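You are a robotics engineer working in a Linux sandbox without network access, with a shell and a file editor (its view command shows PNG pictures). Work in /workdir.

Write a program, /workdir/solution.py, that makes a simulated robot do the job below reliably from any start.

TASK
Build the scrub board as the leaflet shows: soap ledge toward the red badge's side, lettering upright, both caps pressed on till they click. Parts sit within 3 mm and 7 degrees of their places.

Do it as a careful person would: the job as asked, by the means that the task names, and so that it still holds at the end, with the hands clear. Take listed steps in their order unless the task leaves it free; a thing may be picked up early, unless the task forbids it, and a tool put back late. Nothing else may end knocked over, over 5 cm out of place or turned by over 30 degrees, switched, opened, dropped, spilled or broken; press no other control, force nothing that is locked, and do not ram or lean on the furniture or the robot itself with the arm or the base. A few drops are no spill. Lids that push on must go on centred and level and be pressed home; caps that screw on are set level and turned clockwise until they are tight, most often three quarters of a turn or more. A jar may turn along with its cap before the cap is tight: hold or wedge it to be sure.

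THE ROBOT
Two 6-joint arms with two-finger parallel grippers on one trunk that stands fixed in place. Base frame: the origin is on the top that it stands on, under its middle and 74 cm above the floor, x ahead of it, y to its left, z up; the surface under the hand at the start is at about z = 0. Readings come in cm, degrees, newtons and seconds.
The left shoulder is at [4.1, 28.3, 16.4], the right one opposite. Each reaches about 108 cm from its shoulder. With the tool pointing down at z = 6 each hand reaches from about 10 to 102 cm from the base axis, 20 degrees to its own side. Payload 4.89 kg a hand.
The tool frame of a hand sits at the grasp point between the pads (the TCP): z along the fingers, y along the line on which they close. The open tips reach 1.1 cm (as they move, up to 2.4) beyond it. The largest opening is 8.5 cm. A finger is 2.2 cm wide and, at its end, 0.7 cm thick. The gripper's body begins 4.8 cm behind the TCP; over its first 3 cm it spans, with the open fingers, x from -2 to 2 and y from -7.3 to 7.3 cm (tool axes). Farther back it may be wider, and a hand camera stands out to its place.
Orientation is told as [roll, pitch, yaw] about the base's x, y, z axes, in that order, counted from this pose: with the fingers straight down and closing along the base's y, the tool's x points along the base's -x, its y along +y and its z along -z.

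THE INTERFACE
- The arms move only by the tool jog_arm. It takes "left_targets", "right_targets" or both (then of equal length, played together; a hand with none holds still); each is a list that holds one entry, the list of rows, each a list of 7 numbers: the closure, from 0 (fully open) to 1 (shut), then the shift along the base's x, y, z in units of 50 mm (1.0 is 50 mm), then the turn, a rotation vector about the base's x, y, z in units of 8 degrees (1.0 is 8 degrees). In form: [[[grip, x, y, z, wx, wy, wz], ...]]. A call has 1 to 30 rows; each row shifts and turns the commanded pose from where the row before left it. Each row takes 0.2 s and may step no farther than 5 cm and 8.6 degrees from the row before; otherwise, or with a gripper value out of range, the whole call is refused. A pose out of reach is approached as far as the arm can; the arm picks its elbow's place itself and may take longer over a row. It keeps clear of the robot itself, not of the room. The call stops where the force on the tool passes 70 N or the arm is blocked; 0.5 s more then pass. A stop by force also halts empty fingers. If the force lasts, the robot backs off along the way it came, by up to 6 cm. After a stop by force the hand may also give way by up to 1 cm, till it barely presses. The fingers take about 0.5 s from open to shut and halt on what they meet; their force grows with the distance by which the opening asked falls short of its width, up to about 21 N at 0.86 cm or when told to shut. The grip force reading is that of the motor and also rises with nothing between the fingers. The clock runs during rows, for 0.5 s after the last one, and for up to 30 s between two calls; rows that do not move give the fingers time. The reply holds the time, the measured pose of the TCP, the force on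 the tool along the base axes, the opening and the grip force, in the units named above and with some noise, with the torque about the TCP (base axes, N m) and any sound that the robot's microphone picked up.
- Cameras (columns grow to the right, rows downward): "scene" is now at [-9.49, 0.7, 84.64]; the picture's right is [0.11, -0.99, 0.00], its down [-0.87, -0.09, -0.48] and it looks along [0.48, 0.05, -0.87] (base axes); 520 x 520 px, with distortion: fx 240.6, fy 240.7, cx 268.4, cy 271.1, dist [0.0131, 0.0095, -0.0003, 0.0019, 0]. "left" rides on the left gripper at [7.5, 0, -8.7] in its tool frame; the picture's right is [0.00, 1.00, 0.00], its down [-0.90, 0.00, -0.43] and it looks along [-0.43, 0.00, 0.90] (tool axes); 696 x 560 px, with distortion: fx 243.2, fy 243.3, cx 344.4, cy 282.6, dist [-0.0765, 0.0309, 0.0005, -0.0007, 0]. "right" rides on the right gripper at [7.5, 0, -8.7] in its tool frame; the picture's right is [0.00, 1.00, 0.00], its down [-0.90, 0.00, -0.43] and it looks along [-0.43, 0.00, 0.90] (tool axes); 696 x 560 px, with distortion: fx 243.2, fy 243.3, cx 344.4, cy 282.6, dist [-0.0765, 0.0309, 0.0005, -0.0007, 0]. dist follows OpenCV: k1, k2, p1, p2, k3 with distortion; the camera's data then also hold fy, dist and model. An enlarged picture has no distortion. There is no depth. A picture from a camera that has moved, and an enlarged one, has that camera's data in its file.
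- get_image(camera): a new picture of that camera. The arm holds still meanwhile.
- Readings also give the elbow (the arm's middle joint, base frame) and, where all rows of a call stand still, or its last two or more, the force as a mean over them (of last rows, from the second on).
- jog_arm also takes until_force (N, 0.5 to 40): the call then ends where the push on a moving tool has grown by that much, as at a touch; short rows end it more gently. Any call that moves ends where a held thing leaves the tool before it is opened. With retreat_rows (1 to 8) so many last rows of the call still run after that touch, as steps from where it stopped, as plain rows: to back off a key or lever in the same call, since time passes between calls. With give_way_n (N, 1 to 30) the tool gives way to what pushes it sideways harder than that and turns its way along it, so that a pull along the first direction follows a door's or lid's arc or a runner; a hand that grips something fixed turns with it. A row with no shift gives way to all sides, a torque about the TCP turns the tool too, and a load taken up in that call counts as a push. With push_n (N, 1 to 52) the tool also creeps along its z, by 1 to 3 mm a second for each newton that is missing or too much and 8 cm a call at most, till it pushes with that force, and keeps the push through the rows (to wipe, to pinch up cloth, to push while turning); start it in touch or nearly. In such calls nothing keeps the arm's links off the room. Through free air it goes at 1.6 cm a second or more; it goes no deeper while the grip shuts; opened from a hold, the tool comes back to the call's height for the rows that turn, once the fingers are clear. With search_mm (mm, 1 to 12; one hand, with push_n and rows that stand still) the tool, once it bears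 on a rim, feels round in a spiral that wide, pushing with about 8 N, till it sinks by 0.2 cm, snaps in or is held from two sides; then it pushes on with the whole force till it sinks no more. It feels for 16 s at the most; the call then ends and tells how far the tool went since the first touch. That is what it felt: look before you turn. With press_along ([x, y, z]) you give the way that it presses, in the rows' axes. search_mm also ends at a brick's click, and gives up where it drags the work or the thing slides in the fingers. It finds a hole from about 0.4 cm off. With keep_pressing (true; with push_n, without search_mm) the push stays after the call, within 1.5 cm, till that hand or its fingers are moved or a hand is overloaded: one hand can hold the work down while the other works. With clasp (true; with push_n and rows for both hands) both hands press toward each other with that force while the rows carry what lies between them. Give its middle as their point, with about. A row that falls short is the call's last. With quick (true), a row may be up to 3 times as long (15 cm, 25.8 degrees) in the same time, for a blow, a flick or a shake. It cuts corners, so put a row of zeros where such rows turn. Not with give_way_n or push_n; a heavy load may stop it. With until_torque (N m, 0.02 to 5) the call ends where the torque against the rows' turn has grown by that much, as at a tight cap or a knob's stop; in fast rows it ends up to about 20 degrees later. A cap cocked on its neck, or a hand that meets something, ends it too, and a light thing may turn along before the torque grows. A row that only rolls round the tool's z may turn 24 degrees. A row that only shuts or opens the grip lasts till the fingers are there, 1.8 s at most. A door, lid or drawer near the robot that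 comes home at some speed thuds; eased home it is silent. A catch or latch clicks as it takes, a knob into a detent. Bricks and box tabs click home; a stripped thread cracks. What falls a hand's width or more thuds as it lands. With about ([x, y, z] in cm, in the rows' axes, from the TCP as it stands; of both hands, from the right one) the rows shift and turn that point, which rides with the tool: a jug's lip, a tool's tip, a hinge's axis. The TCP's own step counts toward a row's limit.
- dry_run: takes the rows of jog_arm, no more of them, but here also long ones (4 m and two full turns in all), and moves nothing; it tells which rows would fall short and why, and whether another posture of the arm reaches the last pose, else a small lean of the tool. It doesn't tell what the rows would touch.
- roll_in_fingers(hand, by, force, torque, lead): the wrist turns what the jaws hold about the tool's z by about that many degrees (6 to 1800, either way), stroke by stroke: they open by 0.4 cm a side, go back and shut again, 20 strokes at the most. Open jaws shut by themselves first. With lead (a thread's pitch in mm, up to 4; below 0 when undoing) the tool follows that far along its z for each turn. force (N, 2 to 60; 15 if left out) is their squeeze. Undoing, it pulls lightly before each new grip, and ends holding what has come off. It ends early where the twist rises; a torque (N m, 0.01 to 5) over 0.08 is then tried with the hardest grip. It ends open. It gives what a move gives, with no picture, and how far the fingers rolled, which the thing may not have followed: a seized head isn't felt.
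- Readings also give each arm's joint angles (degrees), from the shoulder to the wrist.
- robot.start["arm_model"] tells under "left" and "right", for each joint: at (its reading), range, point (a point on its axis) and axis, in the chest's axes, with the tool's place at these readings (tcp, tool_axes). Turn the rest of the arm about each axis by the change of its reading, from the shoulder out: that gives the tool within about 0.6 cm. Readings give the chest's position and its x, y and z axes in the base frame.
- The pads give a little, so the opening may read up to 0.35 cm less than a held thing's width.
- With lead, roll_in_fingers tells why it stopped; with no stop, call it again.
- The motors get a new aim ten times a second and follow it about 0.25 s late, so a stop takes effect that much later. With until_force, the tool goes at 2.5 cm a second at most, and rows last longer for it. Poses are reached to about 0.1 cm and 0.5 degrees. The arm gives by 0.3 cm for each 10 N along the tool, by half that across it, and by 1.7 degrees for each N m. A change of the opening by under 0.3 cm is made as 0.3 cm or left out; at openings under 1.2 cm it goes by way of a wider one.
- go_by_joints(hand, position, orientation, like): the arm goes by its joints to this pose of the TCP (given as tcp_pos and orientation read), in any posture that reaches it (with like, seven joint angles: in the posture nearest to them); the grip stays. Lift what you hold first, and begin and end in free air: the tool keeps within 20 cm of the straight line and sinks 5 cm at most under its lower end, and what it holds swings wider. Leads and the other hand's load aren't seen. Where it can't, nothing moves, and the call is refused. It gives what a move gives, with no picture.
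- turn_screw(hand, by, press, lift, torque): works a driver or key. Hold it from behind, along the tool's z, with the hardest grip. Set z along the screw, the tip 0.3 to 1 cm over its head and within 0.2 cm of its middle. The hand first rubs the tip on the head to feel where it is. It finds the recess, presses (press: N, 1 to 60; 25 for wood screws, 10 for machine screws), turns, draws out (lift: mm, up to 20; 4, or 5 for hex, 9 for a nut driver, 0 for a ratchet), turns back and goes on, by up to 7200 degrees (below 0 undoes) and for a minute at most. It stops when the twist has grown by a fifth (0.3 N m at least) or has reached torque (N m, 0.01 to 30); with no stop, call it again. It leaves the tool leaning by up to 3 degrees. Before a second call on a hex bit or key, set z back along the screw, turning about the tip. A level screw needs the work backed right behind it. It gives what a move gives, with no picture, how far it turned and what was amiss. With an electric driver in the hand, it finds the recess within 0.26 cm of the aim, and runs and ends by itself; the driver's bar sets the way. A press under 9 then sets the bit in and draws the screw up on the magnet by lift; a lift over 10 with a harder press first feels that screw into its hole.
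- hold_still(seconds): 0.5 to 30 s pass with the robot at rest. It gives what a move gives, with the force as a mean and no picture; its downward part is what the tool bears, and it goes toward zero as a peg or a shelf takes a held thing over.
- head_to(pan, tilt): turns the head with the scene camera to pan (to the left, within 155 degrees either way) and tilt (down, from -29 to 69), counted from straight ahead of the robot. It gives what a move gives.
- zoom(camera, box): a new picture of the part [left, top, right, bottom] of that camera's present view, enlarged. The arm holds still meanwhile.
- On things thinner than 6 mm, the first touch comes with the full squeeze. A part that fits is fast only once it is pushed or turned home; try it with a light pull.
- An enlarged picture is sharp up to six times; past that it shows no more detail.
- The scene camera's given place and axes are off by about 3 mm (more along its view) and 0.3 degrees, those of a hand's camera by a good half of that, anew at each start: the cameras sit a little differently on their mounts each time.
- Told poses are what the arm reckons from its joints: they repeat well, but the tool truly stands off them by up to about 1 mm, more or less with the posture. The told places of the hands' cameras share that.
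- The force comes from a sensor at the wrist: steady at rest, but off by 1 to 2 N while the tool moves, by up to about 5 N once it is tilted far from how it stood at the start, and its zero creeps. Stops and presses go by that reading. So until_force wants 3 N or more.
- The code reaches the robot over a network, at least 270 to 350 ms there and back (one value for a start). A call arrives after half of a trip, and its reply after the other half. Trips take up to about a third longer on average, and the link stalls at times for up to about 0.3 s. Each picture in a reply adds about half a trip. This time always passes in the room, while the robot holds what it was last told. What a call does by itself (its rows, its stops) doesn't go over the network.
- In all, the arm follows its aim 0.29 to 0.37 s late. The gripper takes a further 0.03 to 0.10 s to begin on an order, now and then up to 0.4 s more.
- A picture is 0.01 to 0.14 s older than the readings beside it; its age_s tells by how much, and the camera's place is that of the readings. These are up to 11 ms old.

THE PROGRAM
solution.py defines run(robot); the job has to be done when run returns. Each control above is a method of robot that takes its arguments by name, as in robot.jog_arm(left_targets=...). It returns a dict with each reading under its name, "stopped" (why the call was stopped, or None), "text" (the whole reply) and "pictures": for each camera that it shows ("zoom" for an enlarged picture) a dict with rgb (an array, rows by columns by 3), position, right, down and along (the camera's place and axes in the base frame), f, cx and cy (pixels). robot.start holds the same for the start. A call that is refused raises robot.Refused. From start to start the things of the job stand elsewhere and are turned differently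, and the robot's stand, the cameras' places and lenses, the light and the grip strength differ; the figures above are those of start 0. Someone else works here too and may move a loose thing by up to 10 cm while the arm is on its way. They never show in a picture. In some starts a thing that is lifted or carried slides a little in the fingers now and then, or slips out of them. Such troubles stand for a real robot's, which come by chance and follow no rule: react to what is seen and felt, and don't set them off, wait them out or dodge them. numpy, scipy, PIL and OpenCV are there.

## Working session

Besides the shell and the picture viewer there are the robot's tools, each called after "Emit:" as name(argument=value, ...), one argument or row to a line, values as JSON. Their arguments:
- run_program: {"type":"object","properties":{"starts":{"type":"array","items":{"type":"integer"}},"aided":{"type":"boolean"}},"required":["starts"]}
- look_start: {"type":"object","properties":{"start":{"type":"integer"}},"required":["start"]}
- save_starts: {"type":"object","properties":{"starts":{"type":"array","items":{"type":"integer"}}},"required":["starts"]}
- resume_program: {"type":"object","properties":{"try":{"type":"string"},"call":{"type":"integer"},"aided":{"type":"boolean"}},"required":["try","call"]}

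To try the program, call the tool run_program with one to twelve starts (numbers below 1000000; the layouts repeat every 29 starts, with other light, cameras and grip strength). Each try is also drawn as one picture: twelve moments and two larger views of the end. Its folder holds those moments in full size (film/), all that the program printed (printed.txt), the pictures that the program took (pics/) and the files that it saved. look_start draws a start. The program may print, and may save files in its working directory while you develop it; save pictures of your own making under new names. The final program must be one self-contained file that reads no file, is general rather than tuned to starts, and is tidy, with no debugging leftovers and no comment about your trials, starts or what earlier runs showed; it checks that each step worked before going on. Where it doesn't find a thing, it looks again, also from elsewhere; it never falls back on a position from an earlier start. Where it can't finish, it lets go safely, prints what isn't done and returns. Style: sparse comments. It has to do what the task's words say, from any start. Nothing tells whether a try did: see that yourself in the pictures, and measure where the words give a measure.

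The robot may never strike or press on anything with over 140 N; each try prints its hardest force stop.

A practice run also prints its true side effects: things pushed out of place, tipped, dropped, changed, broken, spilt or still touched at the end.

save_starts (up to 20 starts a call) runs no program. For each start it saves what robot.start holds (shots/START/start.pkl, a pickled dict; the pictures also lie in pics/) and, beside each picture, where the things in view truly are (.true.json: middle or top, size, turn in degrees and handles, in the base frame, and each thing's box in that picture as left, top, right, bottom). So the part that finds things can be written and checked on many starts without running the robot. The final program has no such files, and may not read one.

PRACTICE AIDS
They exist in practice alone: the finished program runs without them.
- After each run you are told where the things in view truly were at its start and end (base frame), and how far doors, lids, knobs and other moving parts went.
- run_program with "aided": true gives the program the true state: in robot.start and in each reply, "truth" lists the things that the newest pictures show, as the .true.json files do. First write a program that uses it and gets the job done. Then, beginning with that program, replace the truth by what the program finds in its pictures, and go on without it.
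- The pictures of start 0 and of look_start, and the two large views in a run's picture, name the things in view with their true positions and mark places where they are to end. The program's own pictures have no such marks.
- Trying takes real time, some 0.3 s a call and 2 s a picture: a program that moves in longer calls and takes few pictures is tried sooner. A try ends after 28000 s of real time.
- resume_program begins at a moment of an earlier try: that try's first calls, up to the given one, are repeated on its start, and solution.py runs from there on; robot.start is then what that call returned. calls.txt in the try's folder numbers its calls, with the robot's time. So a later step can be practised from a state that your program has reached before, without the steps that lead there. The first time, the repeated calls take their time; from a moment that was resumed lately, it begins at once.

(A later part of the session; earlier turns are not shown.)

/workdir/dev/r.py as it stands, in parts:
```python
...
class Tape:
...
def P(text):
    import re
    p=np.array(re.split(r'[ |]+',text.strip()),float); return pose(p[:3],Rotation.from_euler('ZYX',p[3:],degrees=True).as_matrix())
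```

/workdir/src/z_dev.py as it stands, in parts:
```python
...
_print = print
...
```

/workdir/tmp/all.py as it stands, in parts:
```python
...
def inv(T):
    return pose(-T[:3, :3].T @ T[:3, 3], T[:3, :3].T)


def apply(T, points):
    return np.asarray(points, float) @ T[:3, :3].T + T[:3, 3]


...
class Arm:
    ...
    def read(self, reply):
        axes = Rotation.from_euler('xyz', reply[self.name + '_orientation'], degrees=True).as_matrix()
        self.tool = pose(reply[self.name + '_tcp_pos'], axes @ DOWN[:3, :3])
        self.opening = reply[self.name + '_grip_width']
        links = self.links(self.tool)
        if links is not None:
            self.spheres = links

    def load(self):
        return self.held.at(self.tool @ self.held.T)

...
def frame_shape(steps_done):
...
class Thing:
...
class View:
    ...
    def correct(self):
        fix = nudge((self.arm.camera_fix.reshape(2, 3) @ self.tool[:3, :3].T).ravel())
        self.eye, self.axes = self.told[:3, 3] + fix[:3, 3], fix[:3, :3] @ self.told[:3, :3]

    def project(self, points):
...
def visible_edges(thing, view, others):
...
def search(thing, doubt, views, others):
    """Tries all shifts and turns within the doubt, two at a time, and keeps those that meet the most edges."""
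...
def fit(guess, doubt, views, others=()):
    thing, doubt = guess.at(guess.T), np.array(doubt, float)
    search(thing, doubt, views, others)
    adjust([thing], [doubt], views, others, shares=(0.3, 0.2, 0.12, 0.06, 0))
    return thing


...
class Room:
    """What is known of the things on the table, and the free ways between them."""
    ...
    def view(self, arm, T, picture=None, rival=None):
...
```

```bash
cd /workdir; for d in runs/02[0-2]*; do echo "== $d"; grep -E "hold .* cap|take \[(left|right), cap" $d/log.txt | sed -E 's/ F \(.*//; s/view//g; s/take \[(left|right), cap [^G]*G/take \1 G/; s/, [0-9.]+, \[[0-9, ]*\]\] -> None//' | cut -c1-130; done | head -230
```

```text
== runs/020_start290
  #390 take left G[(0.44 -0.25 1.88|150.0 -15.0 180.0) w2.2 c1.5] open 2.20 last 0.77
  #392 hold [146] cap 0.67 (0.01 0.02 2.06|180.0 15.3 180.0) F 0.00 (37.13 3.01 0.80|-90.0 -0.0 0.1)
  #394 hold [147] cap 0.69 (-0.00 0.00 2.06|-180.0 15.0 179.7) F 0.74 (37.16 3.07 0.92|-90.2 0.1 0.2)
  #398 hold [148, 149] cap 0.70 (-0.00 0.03 2.07|180.0 15.8 179.9) F 0.76 (37.07 3.07 0.92|-90.0 0.2 -0.0)
  #413 take left G[(-0.00 0.00 1.95|180.0 0.0 180.0) w2.2 c0.0] open 2.20 last 0.81
  #415 hold [154] cap 0.71 (-0.03 0.02 2.07|180.0 0.2 180.0) F 0.00 (37.07 3.07 0.92|-90.0 0.2 -0.0)
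  #417 hold [155] cap 0.72 (-0.01 0.04 2.07|180.0 1.3 -180.0) F 0.72 (37.08 3.12 0.94|-90.2 0.1 0.3)
  #421 hold [156, 157] cap 0.73 (0.02 0.06 2.02|-180.0 1.0 179.6) F 0.79 (37.03 3.08 1.03|-89.9 0.1 -0.2)
== runs/020_start291
  #324 take left G[(0.36 -0.36 1.88|135.0 -15.0 180.0) w2.2 c1.5] open 2.17 last 0.71
  #326 hold [120] cap 0.65 (0.03 -0.06 1.90|-180.0 14.7 180.0) F 0.00 (37.13 12.97 0.90|-90.2 -0.0 0.2)
  #328 hold [121] cap 0.70 (0.01 -0.09 1.93|-180.0 14.0 179.6) F 0.74 (37.23 13.01 0.92|-90.3 0.1 0.3)
  #332 hold [122, 123] cap 0.76 (0.08 -0.05 1.86|-179.7 14.4 179.6) F 0.76 (37.11 13.01 0.94|-90.2 0.1 0.0)
  #354 take left G[(0.49 -0.13 1.88|165.0 -15.0 180.0) w2.2 c1.5] open 2.20 last 0.76
  #356 hold [128] cap 0.71 (-0.09 -0.05 1.99|-180.0 14.8 179.9) F 0.00 (37.11 13.01 0.94|-90.2 0.1 0.0)
  #358 hold [129] cap 0.63 (0.04 -0.04 1.87|180.0 16.0 179.5) F 0.76 (37.11 12.97 0.96|-90.1 0.1 -0.3)
  #362 hold [130, 131] cap 0.67 (0.03 -0.05 1.90|180.0 16.6 179.1) F 0.79 (37.08 12.99 0.96|-89.9 -0.0 0.0)
== runs/020_start293
  #378 take left G[(1.16 1.16 -1.64|45.0 -45.0 0.0) w2.2 c13.5] open 2.16 last 0.66
  #380 hold [141] cap 0.67 (-0.26 0.01 2.35|-0.0 45.2 -0.2) F 0.00 (37.47 3.35 0.81|-90.5 0.1 0.2)
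  #394 take left G[(-1.64 0.00 1.64|-0.0 -45.0 180.0) w2.2 c4.5] open 2.16 last 0.86
  #396 hold [145] cap 0.73 (0.03 0.01 2.22|180.0 44.8 -179.6) F 0.00 (37.47 3.35 0.81|-90.5 0.1 0.2)
  #410 take left G[(-0.00 0.00 1.95|180.0 0.0 180.0) w2.2 c0.0] open 2.16 last 0.83
  #412 hold [149] cap 0.71 (0.03 0.02 1.87|-180.0 0.4 -179.8) F 0.00 (37.47 3.35 0.81|-90.5 0.1 0.2)
  #414 hold [150] cap 0.70 (-0.00 0.01 1.87|-180.0 0.6 -179.9) F 0.70 (37.40 3.30 0.86|-90.5 0.1 -0.1)
  #418 hold [151, 152] cap 0.65 (0.02 0.03 1.92|-180.0 0.4 179.7) F 0.74 (37.37 3.32 0.95|-90.4 0.1 -0.1)
  #439 take left G[(0.49 -0.13 1.88|165.0 -15.0 180.0) w2.2 c1.5] open 2.20 last 0.71
  #441 hold [157] cap 0.73 (0.14 0.02 1.84|180.0 14.8 180.0) F 0.00 (37.37 3.32 0.95|-90.4 0.1 -0.1)
  #443 hold [158] cap 0.75 (0.12 -0.02 1.88|180.0 14.4 179.6) F 0.84 (37.42 3.31 0.97|-90.4 0.1 0.1)
  #447 hold [159, 160] cap 0.66 (0.14 0.00 1.84|-180.0 14.1 179.1) F 0.84 (37.41 3.31 0.99|-90.3 0.1 -0.0)
== runs/020_start296
  #326 take left G[(0.44 -0.25 1.88|150.0 -15.0 180.0) w2.2 c1.5] open 2.16 last 0.69
  #328 hold [119] cap 0.66 (0.03 -0.04 1.90|-180.0 14.4 -180.0) F 0.00 (32.20 2.88 0.83|-90.1 -0.1 0.1)
  #330 hold [120] cap 0.69 (-0.19 -0.01 2.16|-180.0 7.6 -179.9) F 0.77 (32.22 2.95 0.93|-89.9 -0.0 0.2)
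  #332 hold [121] cap 0.75 (-0.21 0.00 2.16|180.0 7.8 -179.9) F 0.62 (31.80 2.99 0.96|-90.3 -0.0 -0.4)
  #385 take left G[(-0.00 0.00 1.95|180.0 0.0 180.0) w2.2 c0.0] open 2.16 last 0.83
  #387 hold [142] cap 0.76 (-0.01 -0.04 2.03|180.0 -0.1 179.5) F 0.78 (32.13 2.89 0.95|-90.0 -0.1 -0.0)
  #389 hold [143] cap 0.73 (-0.00 -0.01 1.97|-180.0 -1.0 179.7) F 0.74 (32.22 2.97 1.02|-90.2 -0.1 0.0)
  #393 hold [144, 145] cap 0.74 (0.12 -0.01 1.84|180.0 3.0 179.7) F 0.76 (32.15 2.95 1.02|-90.0 -0.1 -0.0)
  #414 take left G[(-0.00 -0.00 1.95|-150.0 0.0 -180.0) w2.2 c0.0] open 2.16 last 0.84
  #416 hold [150] cap 0.70 (0.05 -0.06 1.88|180.0 4.3 -180.0) F 0.00 (32.15 2.95 1.02|-90.0 -0.1 -0.0)
  #418 hold [151] cap 0.76 (0.11 -0.00 1.77|-180.0 5.4 -179.8) F 0.80 (32.17 3.01 1.03|-90.1 -0.2 0.4)
  #422 hold [152, 153] cap 0.69 (0.12 -0.02 1.78|-180.0 5.8 -179.8) F 0.75 (32.15 2.98 1.02|-89.8 -0.2 0.2)
== runs/020_start299
  #307 take left G[(0.44 -0.25 1.88|150.0 -15.0 180.0) w2.2 c1.5] open 2.16 last 0.72
  #309 hold [116] cap 0.68 (-0.08 -0.04 2.09|180.0 14.3 -180.0) F 0.00 (35.22 5.93 0.91|-86.6 0.1 -0.1)
  #311 hold [117] cap 0.68 (-0.04 -0.04 1.98|180.0 14.4 -179.9) F 0.78 (35.22 5.97 0.98|-86.2 0.1 -0.0)
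  #315 hold [118, 119] cap 0.61 (-0.02 -0.06 1.99|180.0 13.8 -179.9) F 0.77 (35.21 5.97 0.96|-86.2 0.1 -0.0)
  #337 take right G[(-2.33 0.00 0.00|0.0 90.0 0.0) w2.2 c9.0] open 2.16 last 0.79
  #339 hold [124] cap 0.77 (-0.04 0.03 2.29|0.0 -88.4 -0.0) F 0.00 (35.21 5.97 0.96|-86.2 0.1 -0.0)
  #354 take right G[(-0.00 -0.00 1.95|-165.0 0.0 -180.0) w2.2 c0.0] open 2.12 last 0.58
  #356 hold [128] cap 0.47 (-0.94 0.03 0.80|-180.0 22.8 179.9) F 0.00 (35.21 5.97 0.96|-86.2 0.1 -0.0)
  #358 hold [129] cap 0.42 (-1.77 0.05 1.25|-180.0 14.8 179.7) F 0.74 (35.29 5.84 1.00|-86.4 0.0 -0.0)
  #360 hold [130] cap 0.45 (-1.72 0.06 0.88|-180.0 13.2 179.7) F 0.76 (35.29 5.85 1.04|-86.3 -0.1 0.0)
  #364 hold [131, 132] cap 0.38 (-1.33 0.09 0.82|-180.0 12.4 179.7) F 0.75 (35.31 5.85 1.05|-86.3 -0.1 0.1)
== runs/020_start303
  #321 take right G[(-2.33 0.00 0.00|0.0 90.0 0.0) w2.2 c9.0] open 2.15 last 0.68
  #323 hold [118] cap 0.78 (-0.04 0.06 2.17|-0.2 -89.1 0.2) F 0.00 (37.24 8.02 0.95|-90.0 -0.0 0.3)
  #337 take right G[(-1.64 0.00 1.64|180.0 45.0 180.0) w2.2 c4.5] open 2.20 last 0.76
  #339 hold [122] cap 0.72 (0.10 0.03 2.62|-180.0 -42.6 -179.9) F 0.00 (37.24 8.02 0.95|-90.0 -0.0 0.3)
  #341 hold [123] cap 0.79 (-0.19 0.01 2.71|-180.0 -41.0 -179.6) F 0.77 (37.31 8.07 0.95|-90.0 -0.0 0.2)
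  #345 hold [124, 125] cap 0.68 (-0.07 0.01 2.58|180.0 -43.5 -179.3) F 0.75 (37.30 8.07 0.93|-90.0 -0.0 0.2)
  #350 hold [126] cap 0.78 (-0.09 -0.04 2.60|-180.0 -42.7 -179.3) F 0.77 (37.31 8.03 0.93|-90.0 -0.0 0.2)
  #354 hold [127, 128] cap 0.78 (0.11 0.01 2.36|179.9 -45.7 -178.8) F 0.73 (37.29 8.05 0.94|-90.1 -0.0 0.3)
  #369 take right G[(-0.00 -0.00 1.95|-165.0 0.0 -180.0) w2.2 c0.0] open 2.20 last 0.81
  #371 hold [132] cap 0.74 (0.01 0.03 1.96|180.0 0.1 -179.8) F 0.73 (37.29 8.05 0.94|-90.1 -0.0 0.3)
  #373 hold [133] cap 0.74 (0.07 -0.01 1.95|-180.0 1.0 -179.8) F 0.76 (37.11 7.91 1.02|-90.2 -0.1 0.1)
  #377 hold [134, 135] cap 0.71 (0.09 -0.04 1.91|-180.0 1.3 -179.5) F 0.78 (37.12 7.90 1.03|-90.1 -0.2 -0.1)
  #399 take left G[(-0.44 0.25 1.88|150.0 15.0 180.0) w2.2 c1.5] open 2.15 last 0.83
  #401 hold [140] cap 0.68 (0.08 0.06 1.75|-180.0 -14.8 179.8) F 0.00 (37.12 7.90 1.03|-90.1 -0.2 -0.1)
  #403 hold [141] cap 0.72 (0.08 0.06 1.80|180.0 -15.0 -179.8) F 0.71 (37.18 8.01 1.03|-89.9 -0.2 0.1)
  #407 hold [142, 143] cap 0.69 (0.05 0.09 1.79|180.0 -15.3 -179.8) F 0.74 (37.16 8.03 1.04|-89.9 -0.1 -0.0)
== runs/020_start311
== runs/020_start314
  #390 take left G[(-1.64 0.00 1.64|-0.0 -45.0 180.0) w2.2 c4.5] open 2.16 last 0.78
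  #392 hold [143] cap 0.73 (-0.20 0.02 2.42|180.0 44.9 -179.7) F 0.00 (32.01 8.04 0.86|-90.1 -0.0 0.0)
  #406 take left G[(-0.00 0.00 1.95|180.0 0.0 180.0) w2.2 c0.0] open 2.16 last 0.78
  #408 hold [147] cap 0.74 (-0.02 -0.01 1.96|-180.0 0.1 179.9) F 0.00 (32.01 8.04 0.86|-90.1 -0.0 0.0)
  #410 hold [148] cap 0.71 (-0.09 -0.00 1.97|180.0 0.8 179.9) F 0.65 (31.86 8.09 0.88|-90.4 -0.1 -0.4)
  #414 hold [149, 150] cap 0.65 (-0.01 -0.02 1.95|180.0 0.8 179.9) F 0.75 (31.95 8.10 0.92|-89.9 0.0 -0.3)
  #436 take right G[(-0.00 -0.00 1.95|-150.0 0.0 -180.0) w2.2 c0.0] open 2.20 last 0.83
  #438 hold [155] cap 0.70 (-0.06 0.05 1.98|180.0 2.6 179.6) F 0.00 (31.95 8.10 0.92|-89.9 0.0 -0.3)
  #440 hold [156] cap 0.75 (-0.06 0.06 1.96|179.7 2.6 -179.9) F 0.76 (31.99 8.02 0.95|-90.1 0.0 -0.1)
  #444 hold [157, 158] cap 0.69 (-0.04 0.07 1.92|180.0 1.1 -179.9) F 0.75 (31.93 8.01 0.97|-90.1 0.1 -0.2)
== runs/021_start294
  #323 take left G[(-0.44 0.25 1.88|150.0 15.0 180.0) w2.2 c1.5] open 2.17 last 0.80
  #325 hold [122] cap 0.68 (0.09 0.00 1.88|-180.0 -13.3 -180.0) F 0.00 (37.23 2.96 0.86|-90.1 -0.1 0.3)
  #327 hold [123] cap 0.79 (0.05 -0.04 1.93|180.0 -13.2 -180.0) F 0.71 (37.17 3.04 0.93|-90.1 0.0 0.0)
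  #331 hold [124, 125] cap 0.83 (0.11 -0.01 1.90|-180.0 -13.5 179.8) F 0.72 (37.13 3.05 0.93|-90.1 0.0 -0.0)
  #354 take left G[(-0.00 0.00 1.95|135.0 0.0 180.0) w2.2 c0.0] open 2.17 last 0.83
  #356 hold [131] cap 0.75 (-0.02 -0.00 1.98|-180.0 0.1 -180.0) F 0.00 (37.13 3.05 0.93|-90.1 0.0 -0.0)
  #402 take left G[(-2.01 0.00 1.16|-0.0 -60.0 180.0) w2.2 c6.0] open 2.20 last 0.75
  #404 hold [152] cap 0.71 (-0.10 0.03 2.27|-180.0 60.5 180.0) F 0.77 (37.13 2.95 1.01|-90.0 -0.0 0.0)
  #420 take left G[(-0.00 0.00 1.95|180.0 0.0 180.0) w2.2 c0.0] open 2.17 last 0.83
  #422 hold [157] cap 0.75 (0.02 -0.05 2.02|180.0 -0.2 -180.0) F 0.77 (37.13 2.95 1.01|-90.0 -0.0 0.0)
  #424 hold [158] cap 0.76 (0.10 -0.02 1.96|180.0 1.1 -179.9) F 0.77 (37.06 3.02 1.02|-89.7 -0.1 0.3)
  #428 hold [159, 160] cap 0.72 (0.06 0.00 1.93|-180.0 1.3 -179.3) F 0.77 (37.09 3.01 1.01|-89.8 -0.1 0.0)
== runs/021_start295
  #333 take left G[(-0.00 0.00 1.95|180.0 0.0 180.0) w2.2 c0.0] open 2.16 last 0.82
  #335 hold [124] cap 0.73 (0.07 0.00 2.00|-180.0 0.6 -179.6) F 0.00 (28.17 1.30 0.87|2.2 0.0 0.1)
  #337 hold [125] cap 0.74 (0.07 -0.01 1.97|180.0 0.6 -179.7) F 0.63 (28.10 1.25 0.87|2.4 0.0 0.0)
  #341 hold [126, 127] cap 0.78 (0.11 0.01 1.93|-180.0 1.1 -179.7) F 0.67 (28.10 1.24 0.88|2.4 0.0 -0.0)
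  #364 take left G[(-0.00 0.00 1.95|165.0 0.0 180.0) w2.2 c0.0] open 2.16 last 0.79
  #366 hold [133] cap 0.70 (-0.07 0.05 2.17|180.0 -0.3 180.0) F 0.00 (28.10 1.24 0.88|2.4 0.0 -0.0)
  #368 hold [134] cap 0.69 (0.00 0.08 2.07|180.0 -0.5 -179.8) F 0.75 (28.12 1.33 0.89|1.9 0.0 -0.1)
  #372 hold [135, 136] cap 0.70 (0.06 0.07 1.95|-180.0 -2.3 179.9) F 0.76 (28.11 1.33 0.93|2.1 0.1 -0.0)
== runs/021_start297
  #313 take right G[(0.44 0.25 1.88|-150.0 -15.0 180.0) w2.2 c1.5] open 2.15 last 0.77
  #315 hold [119] cap 0.67 (-0.04 0.03 2.02|180.0 15.3 180.0) F 0.00 (37.00 3.03 0.86|-90.1 -0.0 -0.1)
  #317 hold [120] cap 0.73 (0.12 -0.00 1.88|-180.0 15.2 180.0) F 0.75 (37.03 3.04 0.87|-90.2 -0.1 0.1)
  #321 hold [121, 122] cap 0.67 (0.04 0.02 1.97|180.0 15.0 179.8) F 0.75 (37.02 3.02 0.87|-90.1 -0.1 -0.0)
  #345 take left G[(-0.44 0.25 1.88|150.0 15.0 180.0) w2.2 c1.5] open 2.15 last 0.77
  #347 hold [128] cap 0.59 (0.09 -0.04 1.94|180.0 -14.6 179.5) F 0.00 (37.02 3.02 0.87|-90.1 -0.1 -0.0)
  #349 hold [129] cap 0.75 (0.02 -0.06 2.04|180.0 -14.1 179.6) F 0.66 (36.96 3.00 0.88|-89.7 -0.1 -0.0)
  #353 hold [130, 131] cap 0.68 (0.16 -0.08 1.87|-180.0 -14.1 -180.0) F 0.70 (37.00 2.99 0.90|-89.8 -0.1 -0.0)
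== runs/021_start298
== runs/021_start300
  #324 take left G[(0.44 -0.25 1.88|150.0 -15.0 180.0) w2.2 c1.5] open 2.16 last 0.79
  #326 hold [121] cap 0.65 (-0.04 0.04 1.97|180.0 15.2 179.4) F 0.00 (32.07 7.34 0.87|-89.5 0.0 0.2)
  #328 hold [122] cap 0.72 (-0.03 0.01 1.93|-180.0 15.2 179.4) F 0.75 (32.08 7.38 0.92|-89.4 0.1 0.2)
  #332 hold [123, 124] cap 0.74 (-0.03 -0.02 1.92|-180.0 14.2 179.1) F 0.75 (32.04 7.37 0.93|-89.5 0.1 0.0)
  #355 take left G[(-0.43 -1.59 -1.64|75.0 45.0 0.0) w2.2 c13.5] open 2.20 last 0.78
  #357 hold [130] cap 0.72 (0.01 0.01 2.42|-0.0 -44.6 -0.2) F 0.00 (32.04 7.37 0.93|-89.5 0.1 0.0)
  #374 take left G[(-1.64 0.00 1.64|180.0 45.0 180.0) w2.2 c4.5] open 2.16 last 0.79
  #376 hold [135] cap 0.75 (-0.03 0.04 2.66|-180.0 -45.2 -179.9) F 0.00 (32.04 7.37 0.93|-89.5 0.1 0.0)
  #393 take left G[(-0.00 0.00 1.95|180.0 0.0 180.0) w2.2 c0.0] open 2.16 last 0.81
  #395 hold [140] cap 0.69 (-0.00 0.04 2.07|-180.0 0.1 -179.7) F 0.00 (32.04 7.37 0.93|-89.5 0.1 0.0)
  #397 hold [141] cap 0.75 (-0.02 0.02 2.00|180.0 -1.3 -179.8) F 0.73 (32.09 7.37 0.94|-89.3 0.2 -0.0)
  #401 hold [142, 143] cap 0.70 (0.04 0.03 1.96|180.0 -0.3 -179.9) F 0.76 (32.01 7.36 0.94|-89.4 0.1 -0.2)
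== runs/021_start301
  #400 take left G[(0.49 -0.13 1.88|165.0 -15.0 180.0) w2.2 c1.5] open 2.17 last 0.74
  #402 hold [156] cap 0.70 (0.01 -0.01 1.95|180.0 15.0 -179.6) F 0.00 (37.63 3.03 0.88|-88.7 -0.1 0.0)
  #404 hold [157] cap 0.71 (0.07 -0.00 1.94|-180.0 15.5 -179.4) F 0.75 (37.61 3.03 0.94|-88.8 -0.0 0.1)
  #408 hold [158, 159] cap 0.71 (-0.00 -0.03 1.97|180.0 15.0 -179.7) F 0.77 (37.54 3.03 0.94|-88.8 -0.0 -0.1)
  #425 take left G[(-0.44 0.25 1.88|150.0 15.0 180.0) w2.2 c1.5] open 2.17 last 0.80
  #427 hold [165] cap 0.70 (0.00 -0.02 1.81|180.0 -14.8 180.0) F 0.00 (37.54 3.03 0.94|-88.8 -0.0 -0.1)
  #429 hold [166] cap 0.73 (-0.04 -0.03 1.88|180.0 -14.1 179.9) F 0.74 (37.60 2.98 0.95|-88.7 -0.0 -0.2)
  #433 hold [167, 168] cap 0.72 (-0.03 0.02 1.86|180.0 -11.8 179.9) F 0.77 (37.60 2.99 0.97|-88.6 -0.1 -0.2)
== runs/021_start328
  #323 take left G[(0.44 -0.25 1.88|150.0 -15.0 180.0) w2.2 c1.5] open 2.17 last 0.78
  #325 hold [121] cap 0.66 (-0.06 0.04 2.08|180.0 14.0 -180.0) F 0.00 (35.27 6.00 0.94|-86.2 0.1 0.1)
  #370 take right G[(-2.33 0.00 0.00|0.0 90.0 0.0) w2.2 c9.0] open 2.17 last 0.80
  #417 take right G[(1.25 -0.34 -2.25|-15.0 -30.0 -0.0) w2.2 c17.0] open 2.20 last 0.74
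  #419 hold [162] cap 0.80 (-0.09 0.07 2.76|-0.0 27.4 0.0) F 0.74 (35.18 5.98 0.98|-86.2 -0.0 -0.0)
  #435 take right G[(-1.64 0.00 1.64|-0.0 -45.0 180.0) w2.2 c4.5] open 2.17 last 0.80
  #437 hold [167] cap 0.73 (-0.08 0.03 2.57|-180.0 45.6 179.9) F 0.74 (35.18 5.98 0.98|-86.2 -0.0 -0.0)
  #453 take right G[(-0.00 -0.00 1.95|-165.0 0.0 -180.0) w2.2 c0.0] open 2.17 last 0.80
  #455 hold [172] cap 0.67 (-0.06 0.06 1.89|-180.0 0.4 180.0) F 0.74 (35.18 5.98 0.98|-86.2 -0.0 -0.0)
  #457 hold [173] cap 0.69 (-0.06 0.08 1.91|-180.0 0.7 -179.6) F 0.74 (35.15 5.94 0.99|-86.4 -0.0 -0.1)
  #461 hold [174, 175] cap 0.60 (-0.01 0.06 1.82|180.0 -1.6 -179.7) F 0.76 (35.16 5.94 1.00|-86.3 -0.1 -0.1)
  #484 take right G[(-1.16 -1.16 -1.64|45.0 45.0 0.0) w2.2 c13.5] open 2.20 last 0.62
  #486 hold [181] cap 0.73 (-0.02 0.02 2.50|0.0 -44.5 0.1) F 0.00 (35.16 5.94 1.00|-86.3 -0.1 -0.1)
  #502 take right G[(-1.64 0.00 1.64|180.0 45.0 180.0) w2.2 c4.5] open 2.17 last 0.83
  #504 hold [186] cap 0.74 (-0.07 0.04 2.63|-180.0 -44.0 180.0) F 0.00 (35.16 5.94 1.00|-86.3 -0.1 -0.1)
  #507 hold [187] cap 0.74 (-0.23 0.03 2.69|180.0 -46.0 -179.8) F 0.76 (35.23 6.07 0.96|-87.0 -0.1 0.0)
  #523 take right G[(-0.00 -0.00 1.95|-165.0 0.0 -180.0) w2.2 c0.0] open 2.17 last 0.80
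  #525 hold [192] cap 0.67 (-0.05 0.04 2.01|-180.0 0.2 179.8) F 0.76 (35.23 6.07 0.96|-87.0 -0.1 0.0)
  #527 hold [193] cap 0.75 (-0.03 0.03 1.97|180.0 0.3 179.2) F 0.75 (35.18 5.96 0.96|-86.0 0.0 -0.2)
  #531 hold [194, 195] cap 0.72 (-0.03 0.05 1.91|-180.0 -1.5 179.3) F 0.75 (35.19 5.97 0.96|-86.0 0.0 -0.1)
== runs/021_start340
  #430 take left G[(-0.49 0.13 1.88|165.0 15.0 180.0) w2.2 c1.5] open 2.16 last 0.81
  #432 hold [164] cap 0.67 (0.13 -0.03 1.81|180.0 -14.2 180.0) F 0.00 (26.35 3.63 0.97|-87.9 0.2 0.1)
  #434 hold [165] cap 0.78 (0.25 0.01 1.78|180.0 -13.8 -179.8) F 0.69 (26.33 3.60 0.96|-87.4 0.1 -0.1)
  #438 hold [166, 167] cap 0.69 (0.29 0.09 1.73|-180.0 -13.8 -179.8) F 0.72 (26.32 3.59 0.97|-87.5 0.0 -0.1)
  #461 take left G[(0.44 -0.25 1.88|150.0 -15.0 180.0) w2.2 c1.5] open 2.16 last 0.73
  #463 hold [173] cap 0.71 (0.13 0.02 1.88|180.0 14.9 -180.0) F 0.00 (26.32 3.59 0.97|-87.5 0.0 -0.1)
  #465 hold [174] cap 0.71 (0.15 0.01 1.85|180.0 14.5 180.0) F 0.77 (26.37 3.61 0.99|-87.7 0.1 0.2)
  #469 hold [175, 176] cap 0.70 (0.15 0.02 1.86|180.0 14.3 -179.5) F 0.80 (26.36 3.62 1.07|-87.6 0.2 0.1)
== runs/022_start443
  #346 take left G[(0.44 -0.25 1.88|150.0 -15.0 180.0) w2.2 c1.5] open 2.15 last 0.76
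  #348 hold [129] cap 0.76 (-0.14 0.02 2.03|180.0 15.6 179.7) F 0.00 (37.18 3.17 0.90|-89.7 0.2 0.0)
  #350 hold [130] cap 0.73 (-0.15 0.01 2.08|-180.0 15.7 179.7) F 0.78 (37.08 3.14 0.93|-90.1 0.2 0.0)
  #354 hold [131, 132] cap 0.63 (-0.09 0.06 1.98|180.0 16.7 179.7) F 0.79 (37.03 3.13 0.96|-90.1 0.2 -0.1)
  #378 take right G[(-2.33 0.00 0.00|0.0 90.0 0.0) w2.2 c9.0] open 2.08 last 0.79
  #425 take right G[(-2.25 0.00 -0.60|180.0 -75.0 0.0) w2.2 c10.5] open 2.05 last 0.62
  #427 hold [158] cap 0.75 (-0.08 -0.00 2.42|0.0 70.8 -0.0) F 0.75 (37.03 3.04 1.00|-90.0 -0.0 -0.1)
  #443 take right G[(-0.00 -0.00 1.95|-165.0 0.0 -180.0) w2.2 c0.0] open 2.11 last 0.53
  #492 take right G[(-0.43 1.59 -1.64|-75.0 45.0 -0.0) w2.2 c13.5] open 2.15 last 0.77
  #494 hold [184] cap 0.67 (0.03 0.02 2.37|0.0 -45.3 -0.0) F 0.75 (37.05 3.05 1.01|-90.0 0.1 -0.1)
  #511 take right G[(-1.64 0.00 1.64|180.0 45.0 180.0) w2.2 c4.5] open 2.21 last 0.78
  #513 hold [189] cap 0.74 (-0.02 0.02 2.63|180.0 -43.4 179.7) F 0.75 (37.05 3.05 1.01|-90.0 0.1 -0.1)
  #515 hold [190] cap 0.75 (-0.19 0.02 2.71|-180.0 -43.2 -179.8) F 0.76 (36.97 3.01 0.91|-90.5 0.1 0.0)
  #519 hold [191, 192] cap 0.70 (-0.05 -0.00 2.54|180.0 -45.3 -179.8) F 0.76 (37.04 3.07 0.87|-89.9 0.2 -0.0)
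  #536 take right G[(-0.00 -0.00 1.95|-165.0 0.0 -180.0) w2.2 c0.0] open 2.21 last 0.80
  #538 hold [197] cap 0.68 (-0.18 0.04 2.30|180.0 -0.1 -180.0) F 0.76 (37.04 3.07 0.87|-89.9 0.2 -0.0)
  #540 hold [198] cap 0.74 (-0.12 0.04 2.18|180.0 0.2 -180.0) F 0.73 (36.95 2.97 0.90|-89.8 0.1 -0.3)
  #544 hold [199, 200] cap 0.75 (-0.10 0.02 2.41|-180.0 1.0 179.9) F 0.75 (36.95 2.97 0.92|-89.9 0.1 -0.3)
== runs/022_start447
  #360 take right G[(-2.25 0.00 0.60|180.0 75.0 180.0) w2.2 c7.5] open 2.15 last 0.73
  #362 hold [128] cap 0.74 (-0.07 0.01 2.46|180.0 -76.6 -179.7) F 0.00 (36.22 4.46 0.87|-90.5 0.3 -0.2)
  #378 take right G[(-0.00 -0.00 1.95|-165.0 0.0 -180.0) w2.2 c0.0] open 2.12 last 0.48
  #430 take right G[(-2.25 0.00 0.60|-0.0 -75.0 180.0) w2.2 c7.5] open 2.15 last 0.73
  #432 hold [154] cap 0.72 (-0.16 -0.01 2.45|-180.0 74.5 180.0) F 0.72 (36.27 4.33 0.90|-90.6 0.0 -0.1)
  #449 take right G[(-1.64 0.00 1.64|180.0 45.0 180.0) w2.2 c4.5] open 2.15 last 0.82
  #451 hold [159] cap 0.73 (-0.20 0.02 2.62|-180.0 -46.5 179.7) F 0.72 (36.27 4.33 0.90|-90.6 0.0 -0.1)
  #468 take right G[(-0.00 -0.00 1.95|-165.0 0.0 -180.0) w2.2 c0.0] open 2.20 last 0.80
  #470 hold [164] cap 0.72 (-0.15 0.01 2.12|-180.0 0.2 -180.0) F 0.72 (36.27 4.33 0.90|-90.6 0.0 -0.1)
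  #472 hold [165] cap 0.74 (-0.15 -0.01 2.11|180.0 0.5 -180.0) F 0.74 (36.19 4.23 0.91|-91.0 -0.0 -0.1)
  #476 hold [166, 167] cap 0.74 (-0.05 -0.01 2.00|-180.0 1.2 -179.7) F 0.76 (36.21 4.24 0.92|-90.9 -0.1 -0.1)
  #500 take left G[(-0.44 0.25 1.88|150.0 15.0 180.0) w2.2 c1.5] open 2.15 last 0.76
  #502 hold [173] cap 0.67 (-0.05 -0.02 1.99|180.0 -13.8 179.9) F 0.00 (36.21 4.24 0.92|-90.9 -0.1 -0.1)
  #504 hold [174] cap 0.75 (-0.08 0.01 2.07|-179.9 -13.4 180.0) F 0.69 (36.26 4.40 0.93|-90.4 0.0 -0.0)
  #508 hold [175, 176] cap 0.70 (0.06 0.02 1.86|-180.0 -13.2 179.8) F 0.73 (36.27 4.40 0.94|-90.4 0.0 -0.1)
== runs/022_start449
  #469 take left G[(-0.00 0.00 1.95|180.0 0.0 180.0) w2.2 c0.0] open 2.18 last 0.84
  #471 hold [186] cap 0.70 (-0.10 0.02 1.91|180.0 0.1 179.8) F 0.00 (50.01 15.76 0.47|-175.9 -3.2 0.0)
  #473 hold [187] cap 0.70 (-0.10 0.02 1.93|-180.0 0.2 179.3) F 0.76 (50.08 15.78 0.48|-176.0 -3.2 -0.2)
  #477 hold [188, 189] cap 0.75 (-0.08 0.03 1.91|-180.0 -0.5 179.3) F 0.77 (50.08 15.77 0.50|-176.0 -3.2 -0.1)
  #500 take left G[(-0.44 0.25 1.88|150.0 15.0 180.0) w2.2 c1.5] open 2.21 last 0.85
  #502 hold [195] cap 0.75 (-0.05 0.02 1.97|-180.0 -14.1 -179.9) F 0.00 (50.08 15.77 0.50|-176.0 -3.2 -0.1)
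  #504 hold [196] cap 0.77 (-0.02 -0.00 2.00|180.0 -13.7 180.0) F 0.66 (50.06 15.71 0.53|-175.8 -3.1 -0.1)
  #508 hold [197, 198] cap 0.66 (0.01 0.02 1.91|-180.0 -12.8 -179.5) F 0.68 (50.06 15.72 0.53|-175.8 -3.1 -0.1)
== runs/022_start450
  #383 take left G[(-0.00 0.00 1.95|150.0 0.0 180.0) w2.2 c0.0] open 2.16 last 0.81
  #385 hold [144] cap 0.72 (0.01 0.03 1.96|180.0 0.3 179.8) F 0.00 (46.90 5.54 0.48|-163.2 -3.0 -0.0)
  #387 hold [145] cap 0.75 (0.02 -0.00 2.01|180.0 1.1 179.6) F 0.74 (46.90 5.62 0.49|-163.3 -3.0 -0.1)
  #391 hold [146, 147] cap 0.79 (0.04 0.00 1.98|-180.0 1.2 179.1) F 0.75 (46.90 5.59 0.53|-163.1 -3.1 -0.2)
  #415 take right G[(-0.00 -0.00 1.95|-135.0 0.0 -180.0) w2.2 c0.0] open 2.20 last 0.80
  #417 hold [153] cap 0.70 (0.01 0.07 1.93|180.0 0.3 180.0) F 0.00 (46.90 5.59 0.53|-163.1 -3.1 -0.2)
  #419 hold [154] cap 0.75 (0.03 0.05 1.93|180.0 0.5 180.0) F 0.67 (46.90 5.54 0.53|-163.3 -3.0 0.0)
  #423 hold [155, 156] cap 0.79 (0.02 0.07 1.92|-180.0 0.1 179.2) F 0.70 (46.91 5.53 0.54|-163.2 -3.0 0.0)
== runs/022_start451
  #336 take right G[(0.44 0.25 1.88|-150.0 -15.0 180.0) w2.2 c1.5] open 2.21 last 0.81
  #338 hold [124] cap 0.74 (-0.04 0.04 2.04|-180.0 14.4 -180.0) F 0.00 (37.47 2.94 0.80|-89.6 -0.1 0.0)
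  #340 hold [125] cap 0.74 (-0.02 0.05 1.98|180.0 14.1 -179.9) F 0.73 (37.41 2.89 0.88|-89.5 -0.2 0.0)
  #344 hold [126, 127] cap 0.73 (0.03 0.04 1.88|-180.0 14.7 -179.9) F 0.78 (37.38 2.87 0.92|-89.6 -0.2 -0.1)
  #369 take right G[(-0.44 -0.25 1.88|-150.0 15.0 180.0) w2.2 c1.5] open 2.16 last 0.81
  #371 hold [133] cap 0.68 (-0.12 0.01 1.73|180.0 -13.3 -180.0) F 0.00 (37.38 2.87 0.92|-89.6 -0.2 -0.1)
  #373 hold [134] cap 0.73 (-0.06 0.01 1.67|-180.0 -12.6 -180.0) F 0.77 (37.40 2.95 0.89|-89.8 -0.1 -0.0)
```

```bash
cd /workdir; for d in runs/022_start45[3-9] runs/022_start46*; do echo "== $d"; grep -E "hold .* cap" $d/log.txt | sed -E 's/ F \(.*//; s/view//g; s/ F [0-9.]+ .*//' | cut -c1-80; done | grep -E "==|cap 0\.[0-5]|cap 0\.6[0-3]"; grep -nE "cap" runs/022_start457/log.txt | sed -E 's/ F [0-9.]+ \(.*//; s/view//g' | cut -c1-170 | tail -32
```

```text
== runs/022_start453
== runs/022_start454
  #384 hold [145] cap 0.59 (-0.09 0.07 1.97|-180.0 -14.5 -179.7)
== runs/022_start457
  #618 hold [247] cap 0.60 (-0.64 0.06 2.59|-180.0 34.5 -180.0)
  #620 hold [248] cap 0.63 (0.01 0.02 1.99|-180.0 14.9 179.5)
  #622 hold [249] cap 0.62 (-0.06 -0.01 2.08|180.0 14.9 179.2)
  #722 hold [285] cap 0.62 (-0.31 0.06 2.28|180.0 -0.4 179.9)
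== runs/022_start458
== runs/022_start460
== runs/022_start461
== runs/022_start462
207:  #609 inspect [cap 0.99 (43.25 14.75 1.50|0.0 0.0 0.0)] -> [cap 0.77 (43.32 14.63 2.01|0.0 -0.0 0.1), [242, 243, 244]] 
208:  #614 take [left, cap 0.77 (43.32 14.63 2.01|0.0 -0.0 0.1), G[(0.49 -0.13 1.88|165.0 -15.0 180.0) w2.2 c1.5], 4.20, [242, 243, 244]] -> None open 2.16 last 0.72
209:  #616 hold [246] cap 0.72 (-0.08 0.01 1.98|-180.0 16.0 -179.9)
210:  #618 hold [247] cap 0.60 (-0.64 0.06 2.59|-180.0 34.5 -180.0)
211:  #620 hold [248] cap 0.63 (0.01 0.02 1.99|-180.0 14.9 179.5)
212:  #622 hold [249] cap 0.62 (-0.06 -0.01 2.08|180.0 14.9 179.2)
214:  #626 hold [250, 251] cap 0.72 (-0.36 0.02 2.37|-180.0 8.0 178.8)
218:  #632 seated? cap 252 frame 0.49 (31.83 8.06 0.86|-90.4 0.0 0.1) -> False
219:  #634 seated? cap 253 frame 0.68 (32.09 7.98 0.86|-90.9 -0.1 -0.2) -> False
220:Step 11: the cap is not in its seat.
225:      cap 0.98 (-4.25 13.00 1.50|0.0 0.0 0.0)
226:      cap 0.98 (44.00 -3.00 1.50|0.0 0.0 0.0)
227:  #674 inspect [cap 0.98 (-4.25 13.00 1.50|0.0 0.0 0.0)] -> [cap 0.69 (-4.15 13.01 1.01|-179.7 88.3 179.7), [270, 271, 272]] 
228:  #680 take [left, cap 0.69 (-4.15 13.01 1.01|-179.7 88.3 179.7), G[(-2.25 0.00 -0.60|180.0 -75.0 0.0) w2.2 c10.5], 4.20, [270, 271, 272]] -> None open 2.16 last 0.70
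229:  #682 hold [274] cap 0.68 (-0.01 0.02 2.35|0.0 75.0 -0.4)
232:  #693 inspect [cap 0.00 (34.98 30.96 2.38|166.9 -89.4 102.6)] -> [cap 0.68 (35.10 30.74 1.86|89.4 89.0 0.6), [275, 276, 277]] 
233:  #699 take [left, cap 0.68 (35.10 30.74 1.86|89.4 89.0 0.6), G[(-1.64 0.00 1.64|180.0 45.0 180.0) w2.2 c4.5], 4.20, [275, 276, 277]] -> None open 2.16 last 0.78
234:  #701 hold [279] cap 0.76 (-0.05 -0.02 2.56|-180.0 -44.9 -180.0)
237:  #713 inspect [cap 0.00 (35.19 31.00 1.92|-90.1 -0.1 -0.2)] -> [cap 0.79 (35.21 31.36 2.04|-0.0 1.1 -0.2), [280, 281, 282]] 
238:  #718 take [left, cap 0.79 (35.21 31.36 2.04|-0.0 1.1 -0.2), G[(-0.00 0.00 1.95|180.0 0.0 180.0) w2.2 c0.0], 4.20, [280, 281, 282]] -> None open 2.16 last 0.82
239:  #720 hold [284] cap 0.67 (-0.18 0.04 2.20|-180.0 -0.2 -179.8)
240:  #722 hold [285] cap 0.62 (-0.31 0.06 2.28|180.0 -0.4 179.9)
242:  #726 hold [286, 287] cap 0.66 (-0.06 0.05 2.03|180.0 3.2 179.7)
244:  #732 seated? cap 288 frame 0.61 (32.03 8.01 0.90|-89.9 0.0 -0.3) -> True
247:  #738 press_cap [[9.17, 0, 26.00], [left]] -> True 
248:  #745 inspect [cap 0.98 (44.00 -3.00 1.50|0.0 0.0 0.0)] -> [cap 0.78 (43.92 -3.16 1.97|-0.0 -0.1 0.4), [289, 290, 291]] 
249:  #750 take [right, cap 0.78 (43.92 -3.16 1.97|-0.0 -0.1 0.4), G[(-0.00 -0.00 1.95|-150.0 0.0 -180.0) w2.2 c0.0], 4.20, [289, 290, 291]] -> None open 2.16 last 0.82
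250:  #752 hold [293] cap 0.70 (-0.03 -0.01 2.04|180.0 0.2 179.6)
251:  #754 hold [294] cap 0.71 (0.02 -0.04 2.01|180.0 0.5 179.4)
253:  #758 hold [295, 296] cap 0.65 (0.05 -0.06 1.89|-180.0 -1.9 179.2)
256:  #764 seated? cap 297 frame 0.66 (32.09 8.02 0.88|-90.8 0.1 0.1) -> True
259:  #770 press_cap [[-9.17, 0, 26.00], [right]] -> True 
```

```bash
cd /workdir; cat > dev/holdb_make.py <<'EOF'
exec(open('/workdir/dev/r.py').read())
import re, gc
def some_views(d, want):
    t=Tape(d,10**9); R=Room(t.start); out={}; n=0
    for i,(nm,a,r) in enumerate(t.tape[1:],1):
        for arm in R.arms:
            if arm.name+'_tcp_pos' in r: arm.read(r)
        for c,p in r['pictures'].items():
            f=t.files[t.k]; t.k+=1
            if a['camera']=='scene': continue
            if n in want:
                p=dict(p,rgb=cv2.imread(f)[...,::-1].copy())
                arm=R.arms[a['camera']=='right']; v=R.view(arm,arm.tool,p); v.call=i; v.n=n; out[n]=v
            n+=1
    return R,out
cases=[]
for d in sorted(glob.glob('/workdir/runs/02[0-2]*')):
    L=open(d+'/log.txt').read().split('\n'); seqs=[]
    for l in L:
        m=re.search(r'take \[(left|right), cap .*G\[\(([^)]*)\)',l)
        if m: seqs.append(dict(run=d[14:],arm=m[1],grasp=P(m[2]),holds=[])); continue
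        if re.search(r' take \[',l): seqs.append(None); continue
        m=re.search(r'hold \[([^\]]*)\] cap ([0-9.]+) \(([^)]*)\) F [0-9.]+ \(([^)]*)\)',l)
        if m and seqs and seqs[-1]: seqs[-1]['holds'].append(([int(x) for x in re.findall(r'\d+',m[1])],float(m[2]),P(m[3]),P(m[4])))
    seqs=[s for s in seqs if s and s['holds']]
    if not seqs: continue
    R,V=some_views(d,{n for s in seqs for h in s['holds'] for n in h[0]})
    fx=re.findall(r'\[([-0-9. e]+)\]',[l for l in L if 'study_frame' in l][0].split(')')[-1])
    for a,f in zip(R.arms,fx): a.camera_fix=np.array(f.split(),float)
    for v in V.values(): v.correct()
    for s in seqs:
        hs=[]
        for ns,sc,T,F in s['holds']:
            vs=[V[n] for n in ns]; frame=Thing('frame',F,frame_shape(10))
            for v in vs[1:]:
                seen=fit(frame,(0.15,0.15,0.1,0.1,0.1,0.2),[v],[Thing('cap',vs[0].tool@T)])
                v.told=frame.T@inv(seen.T)@v.told; v.correct()
            hs.append((vs,sc,T,F))
        s['holds']=hs
        for vs,*_ in hs:
            for v in vs: v.__dict__.pop('soft',None)
    pickle.dump(seqs,open('/workdir/tmp/hold_%s.pkl'%d[14:],'wb')); _print(d,len(seqs))
EOF
python3 dev/holdb_make.py 2>&1 | tail -35
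```

```text
/workdir/runs/020_start290 2
/workdir/runs/020_start291 2
/workdir/runs/020_start293 4
/workdir/runs/020_start296 3
/workdir/runs/020_start299 3
/workdir/runs/020_start303 4
/workdir/runs/020_start314 3
/workdir/runs/021_start294 4
/workdir/runs/021_start295 2
/workdir/runs/021_start297 2
/workdir/runs/021_start300 4
/workdir/runs/021_start301 2
/workdir/runs/021_start328 7
/workdir/runs/021_start340 2
/workdir/runs/022_start443 5
/workdir/runs/022_start447 5
/workdir/runs/022_start449 2
/workdir/runs/022_start450 2
/workdir/runs/022_start451 2
/workdir/runs/022_start453 2
/workdir/runs/022_start454 2
/workdir/runs/022_start457 5
/workdir/runs/022_start458 3
/workdir/runs/022_start460 2
/workdir/runs/022_start461 2
/workdir/runs/022_start462 2
```

```bash
cd /workdir; cat > tmp/h1.py <<'EOF'
exec(open('/workdir/dev/r.py').read())
tiles=[]
for run,k in (('022_start457',1),('022_start457',4),('020_start296',0),('022_start443',3),('021_start340',0)):
    seqs=pickle.load(open('tmp/hold_%s.pkl'%run,'rb')); s=seqs[min(k,len(seqs)-1)]
    if run=='022_start457' and k==1: s=[q for q in seqs if len(q['holds'])==5][0]
    row=[]
    vs=[(v,h[0][0].tool) for h in s['holds'] for v in h[0]]
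    for v,tool in vs[:6]:
        T=tool@inv(s['grasp']); c=v.project(T[None,:3,3])[0]; r=2.4*v.focal[0]/np.linalg.norm(T[:3,3]-v.eye)
        k_=250/(2*r); M=np.array([[k_,0,125-k_*c[0]],[0,k_,125-k_*c[1]]])
        im=cv2.warpAffine(v.rgb,M,(250,250),flags=cv2.INTER_CUBIC)
        e=visible_edges(Thing('cap',T),v,[])
        for p in v.project(apply(T,e[:,:3])): cv2.circle(im,tuple(int(x) for x in (M@[*p,1])),1,(0,255,0),-1)
        row.append(im)
    row+= [np.zeros((250,250,3),np.uint8)]*(6-len(row)); tiles.append(np.hstack(row))
cv2.imwrite('tmp/a.png',np.vstack(tiles)[...,::-1])
EOF
python3 tmp/h1.py
```

```text
(no output)
```

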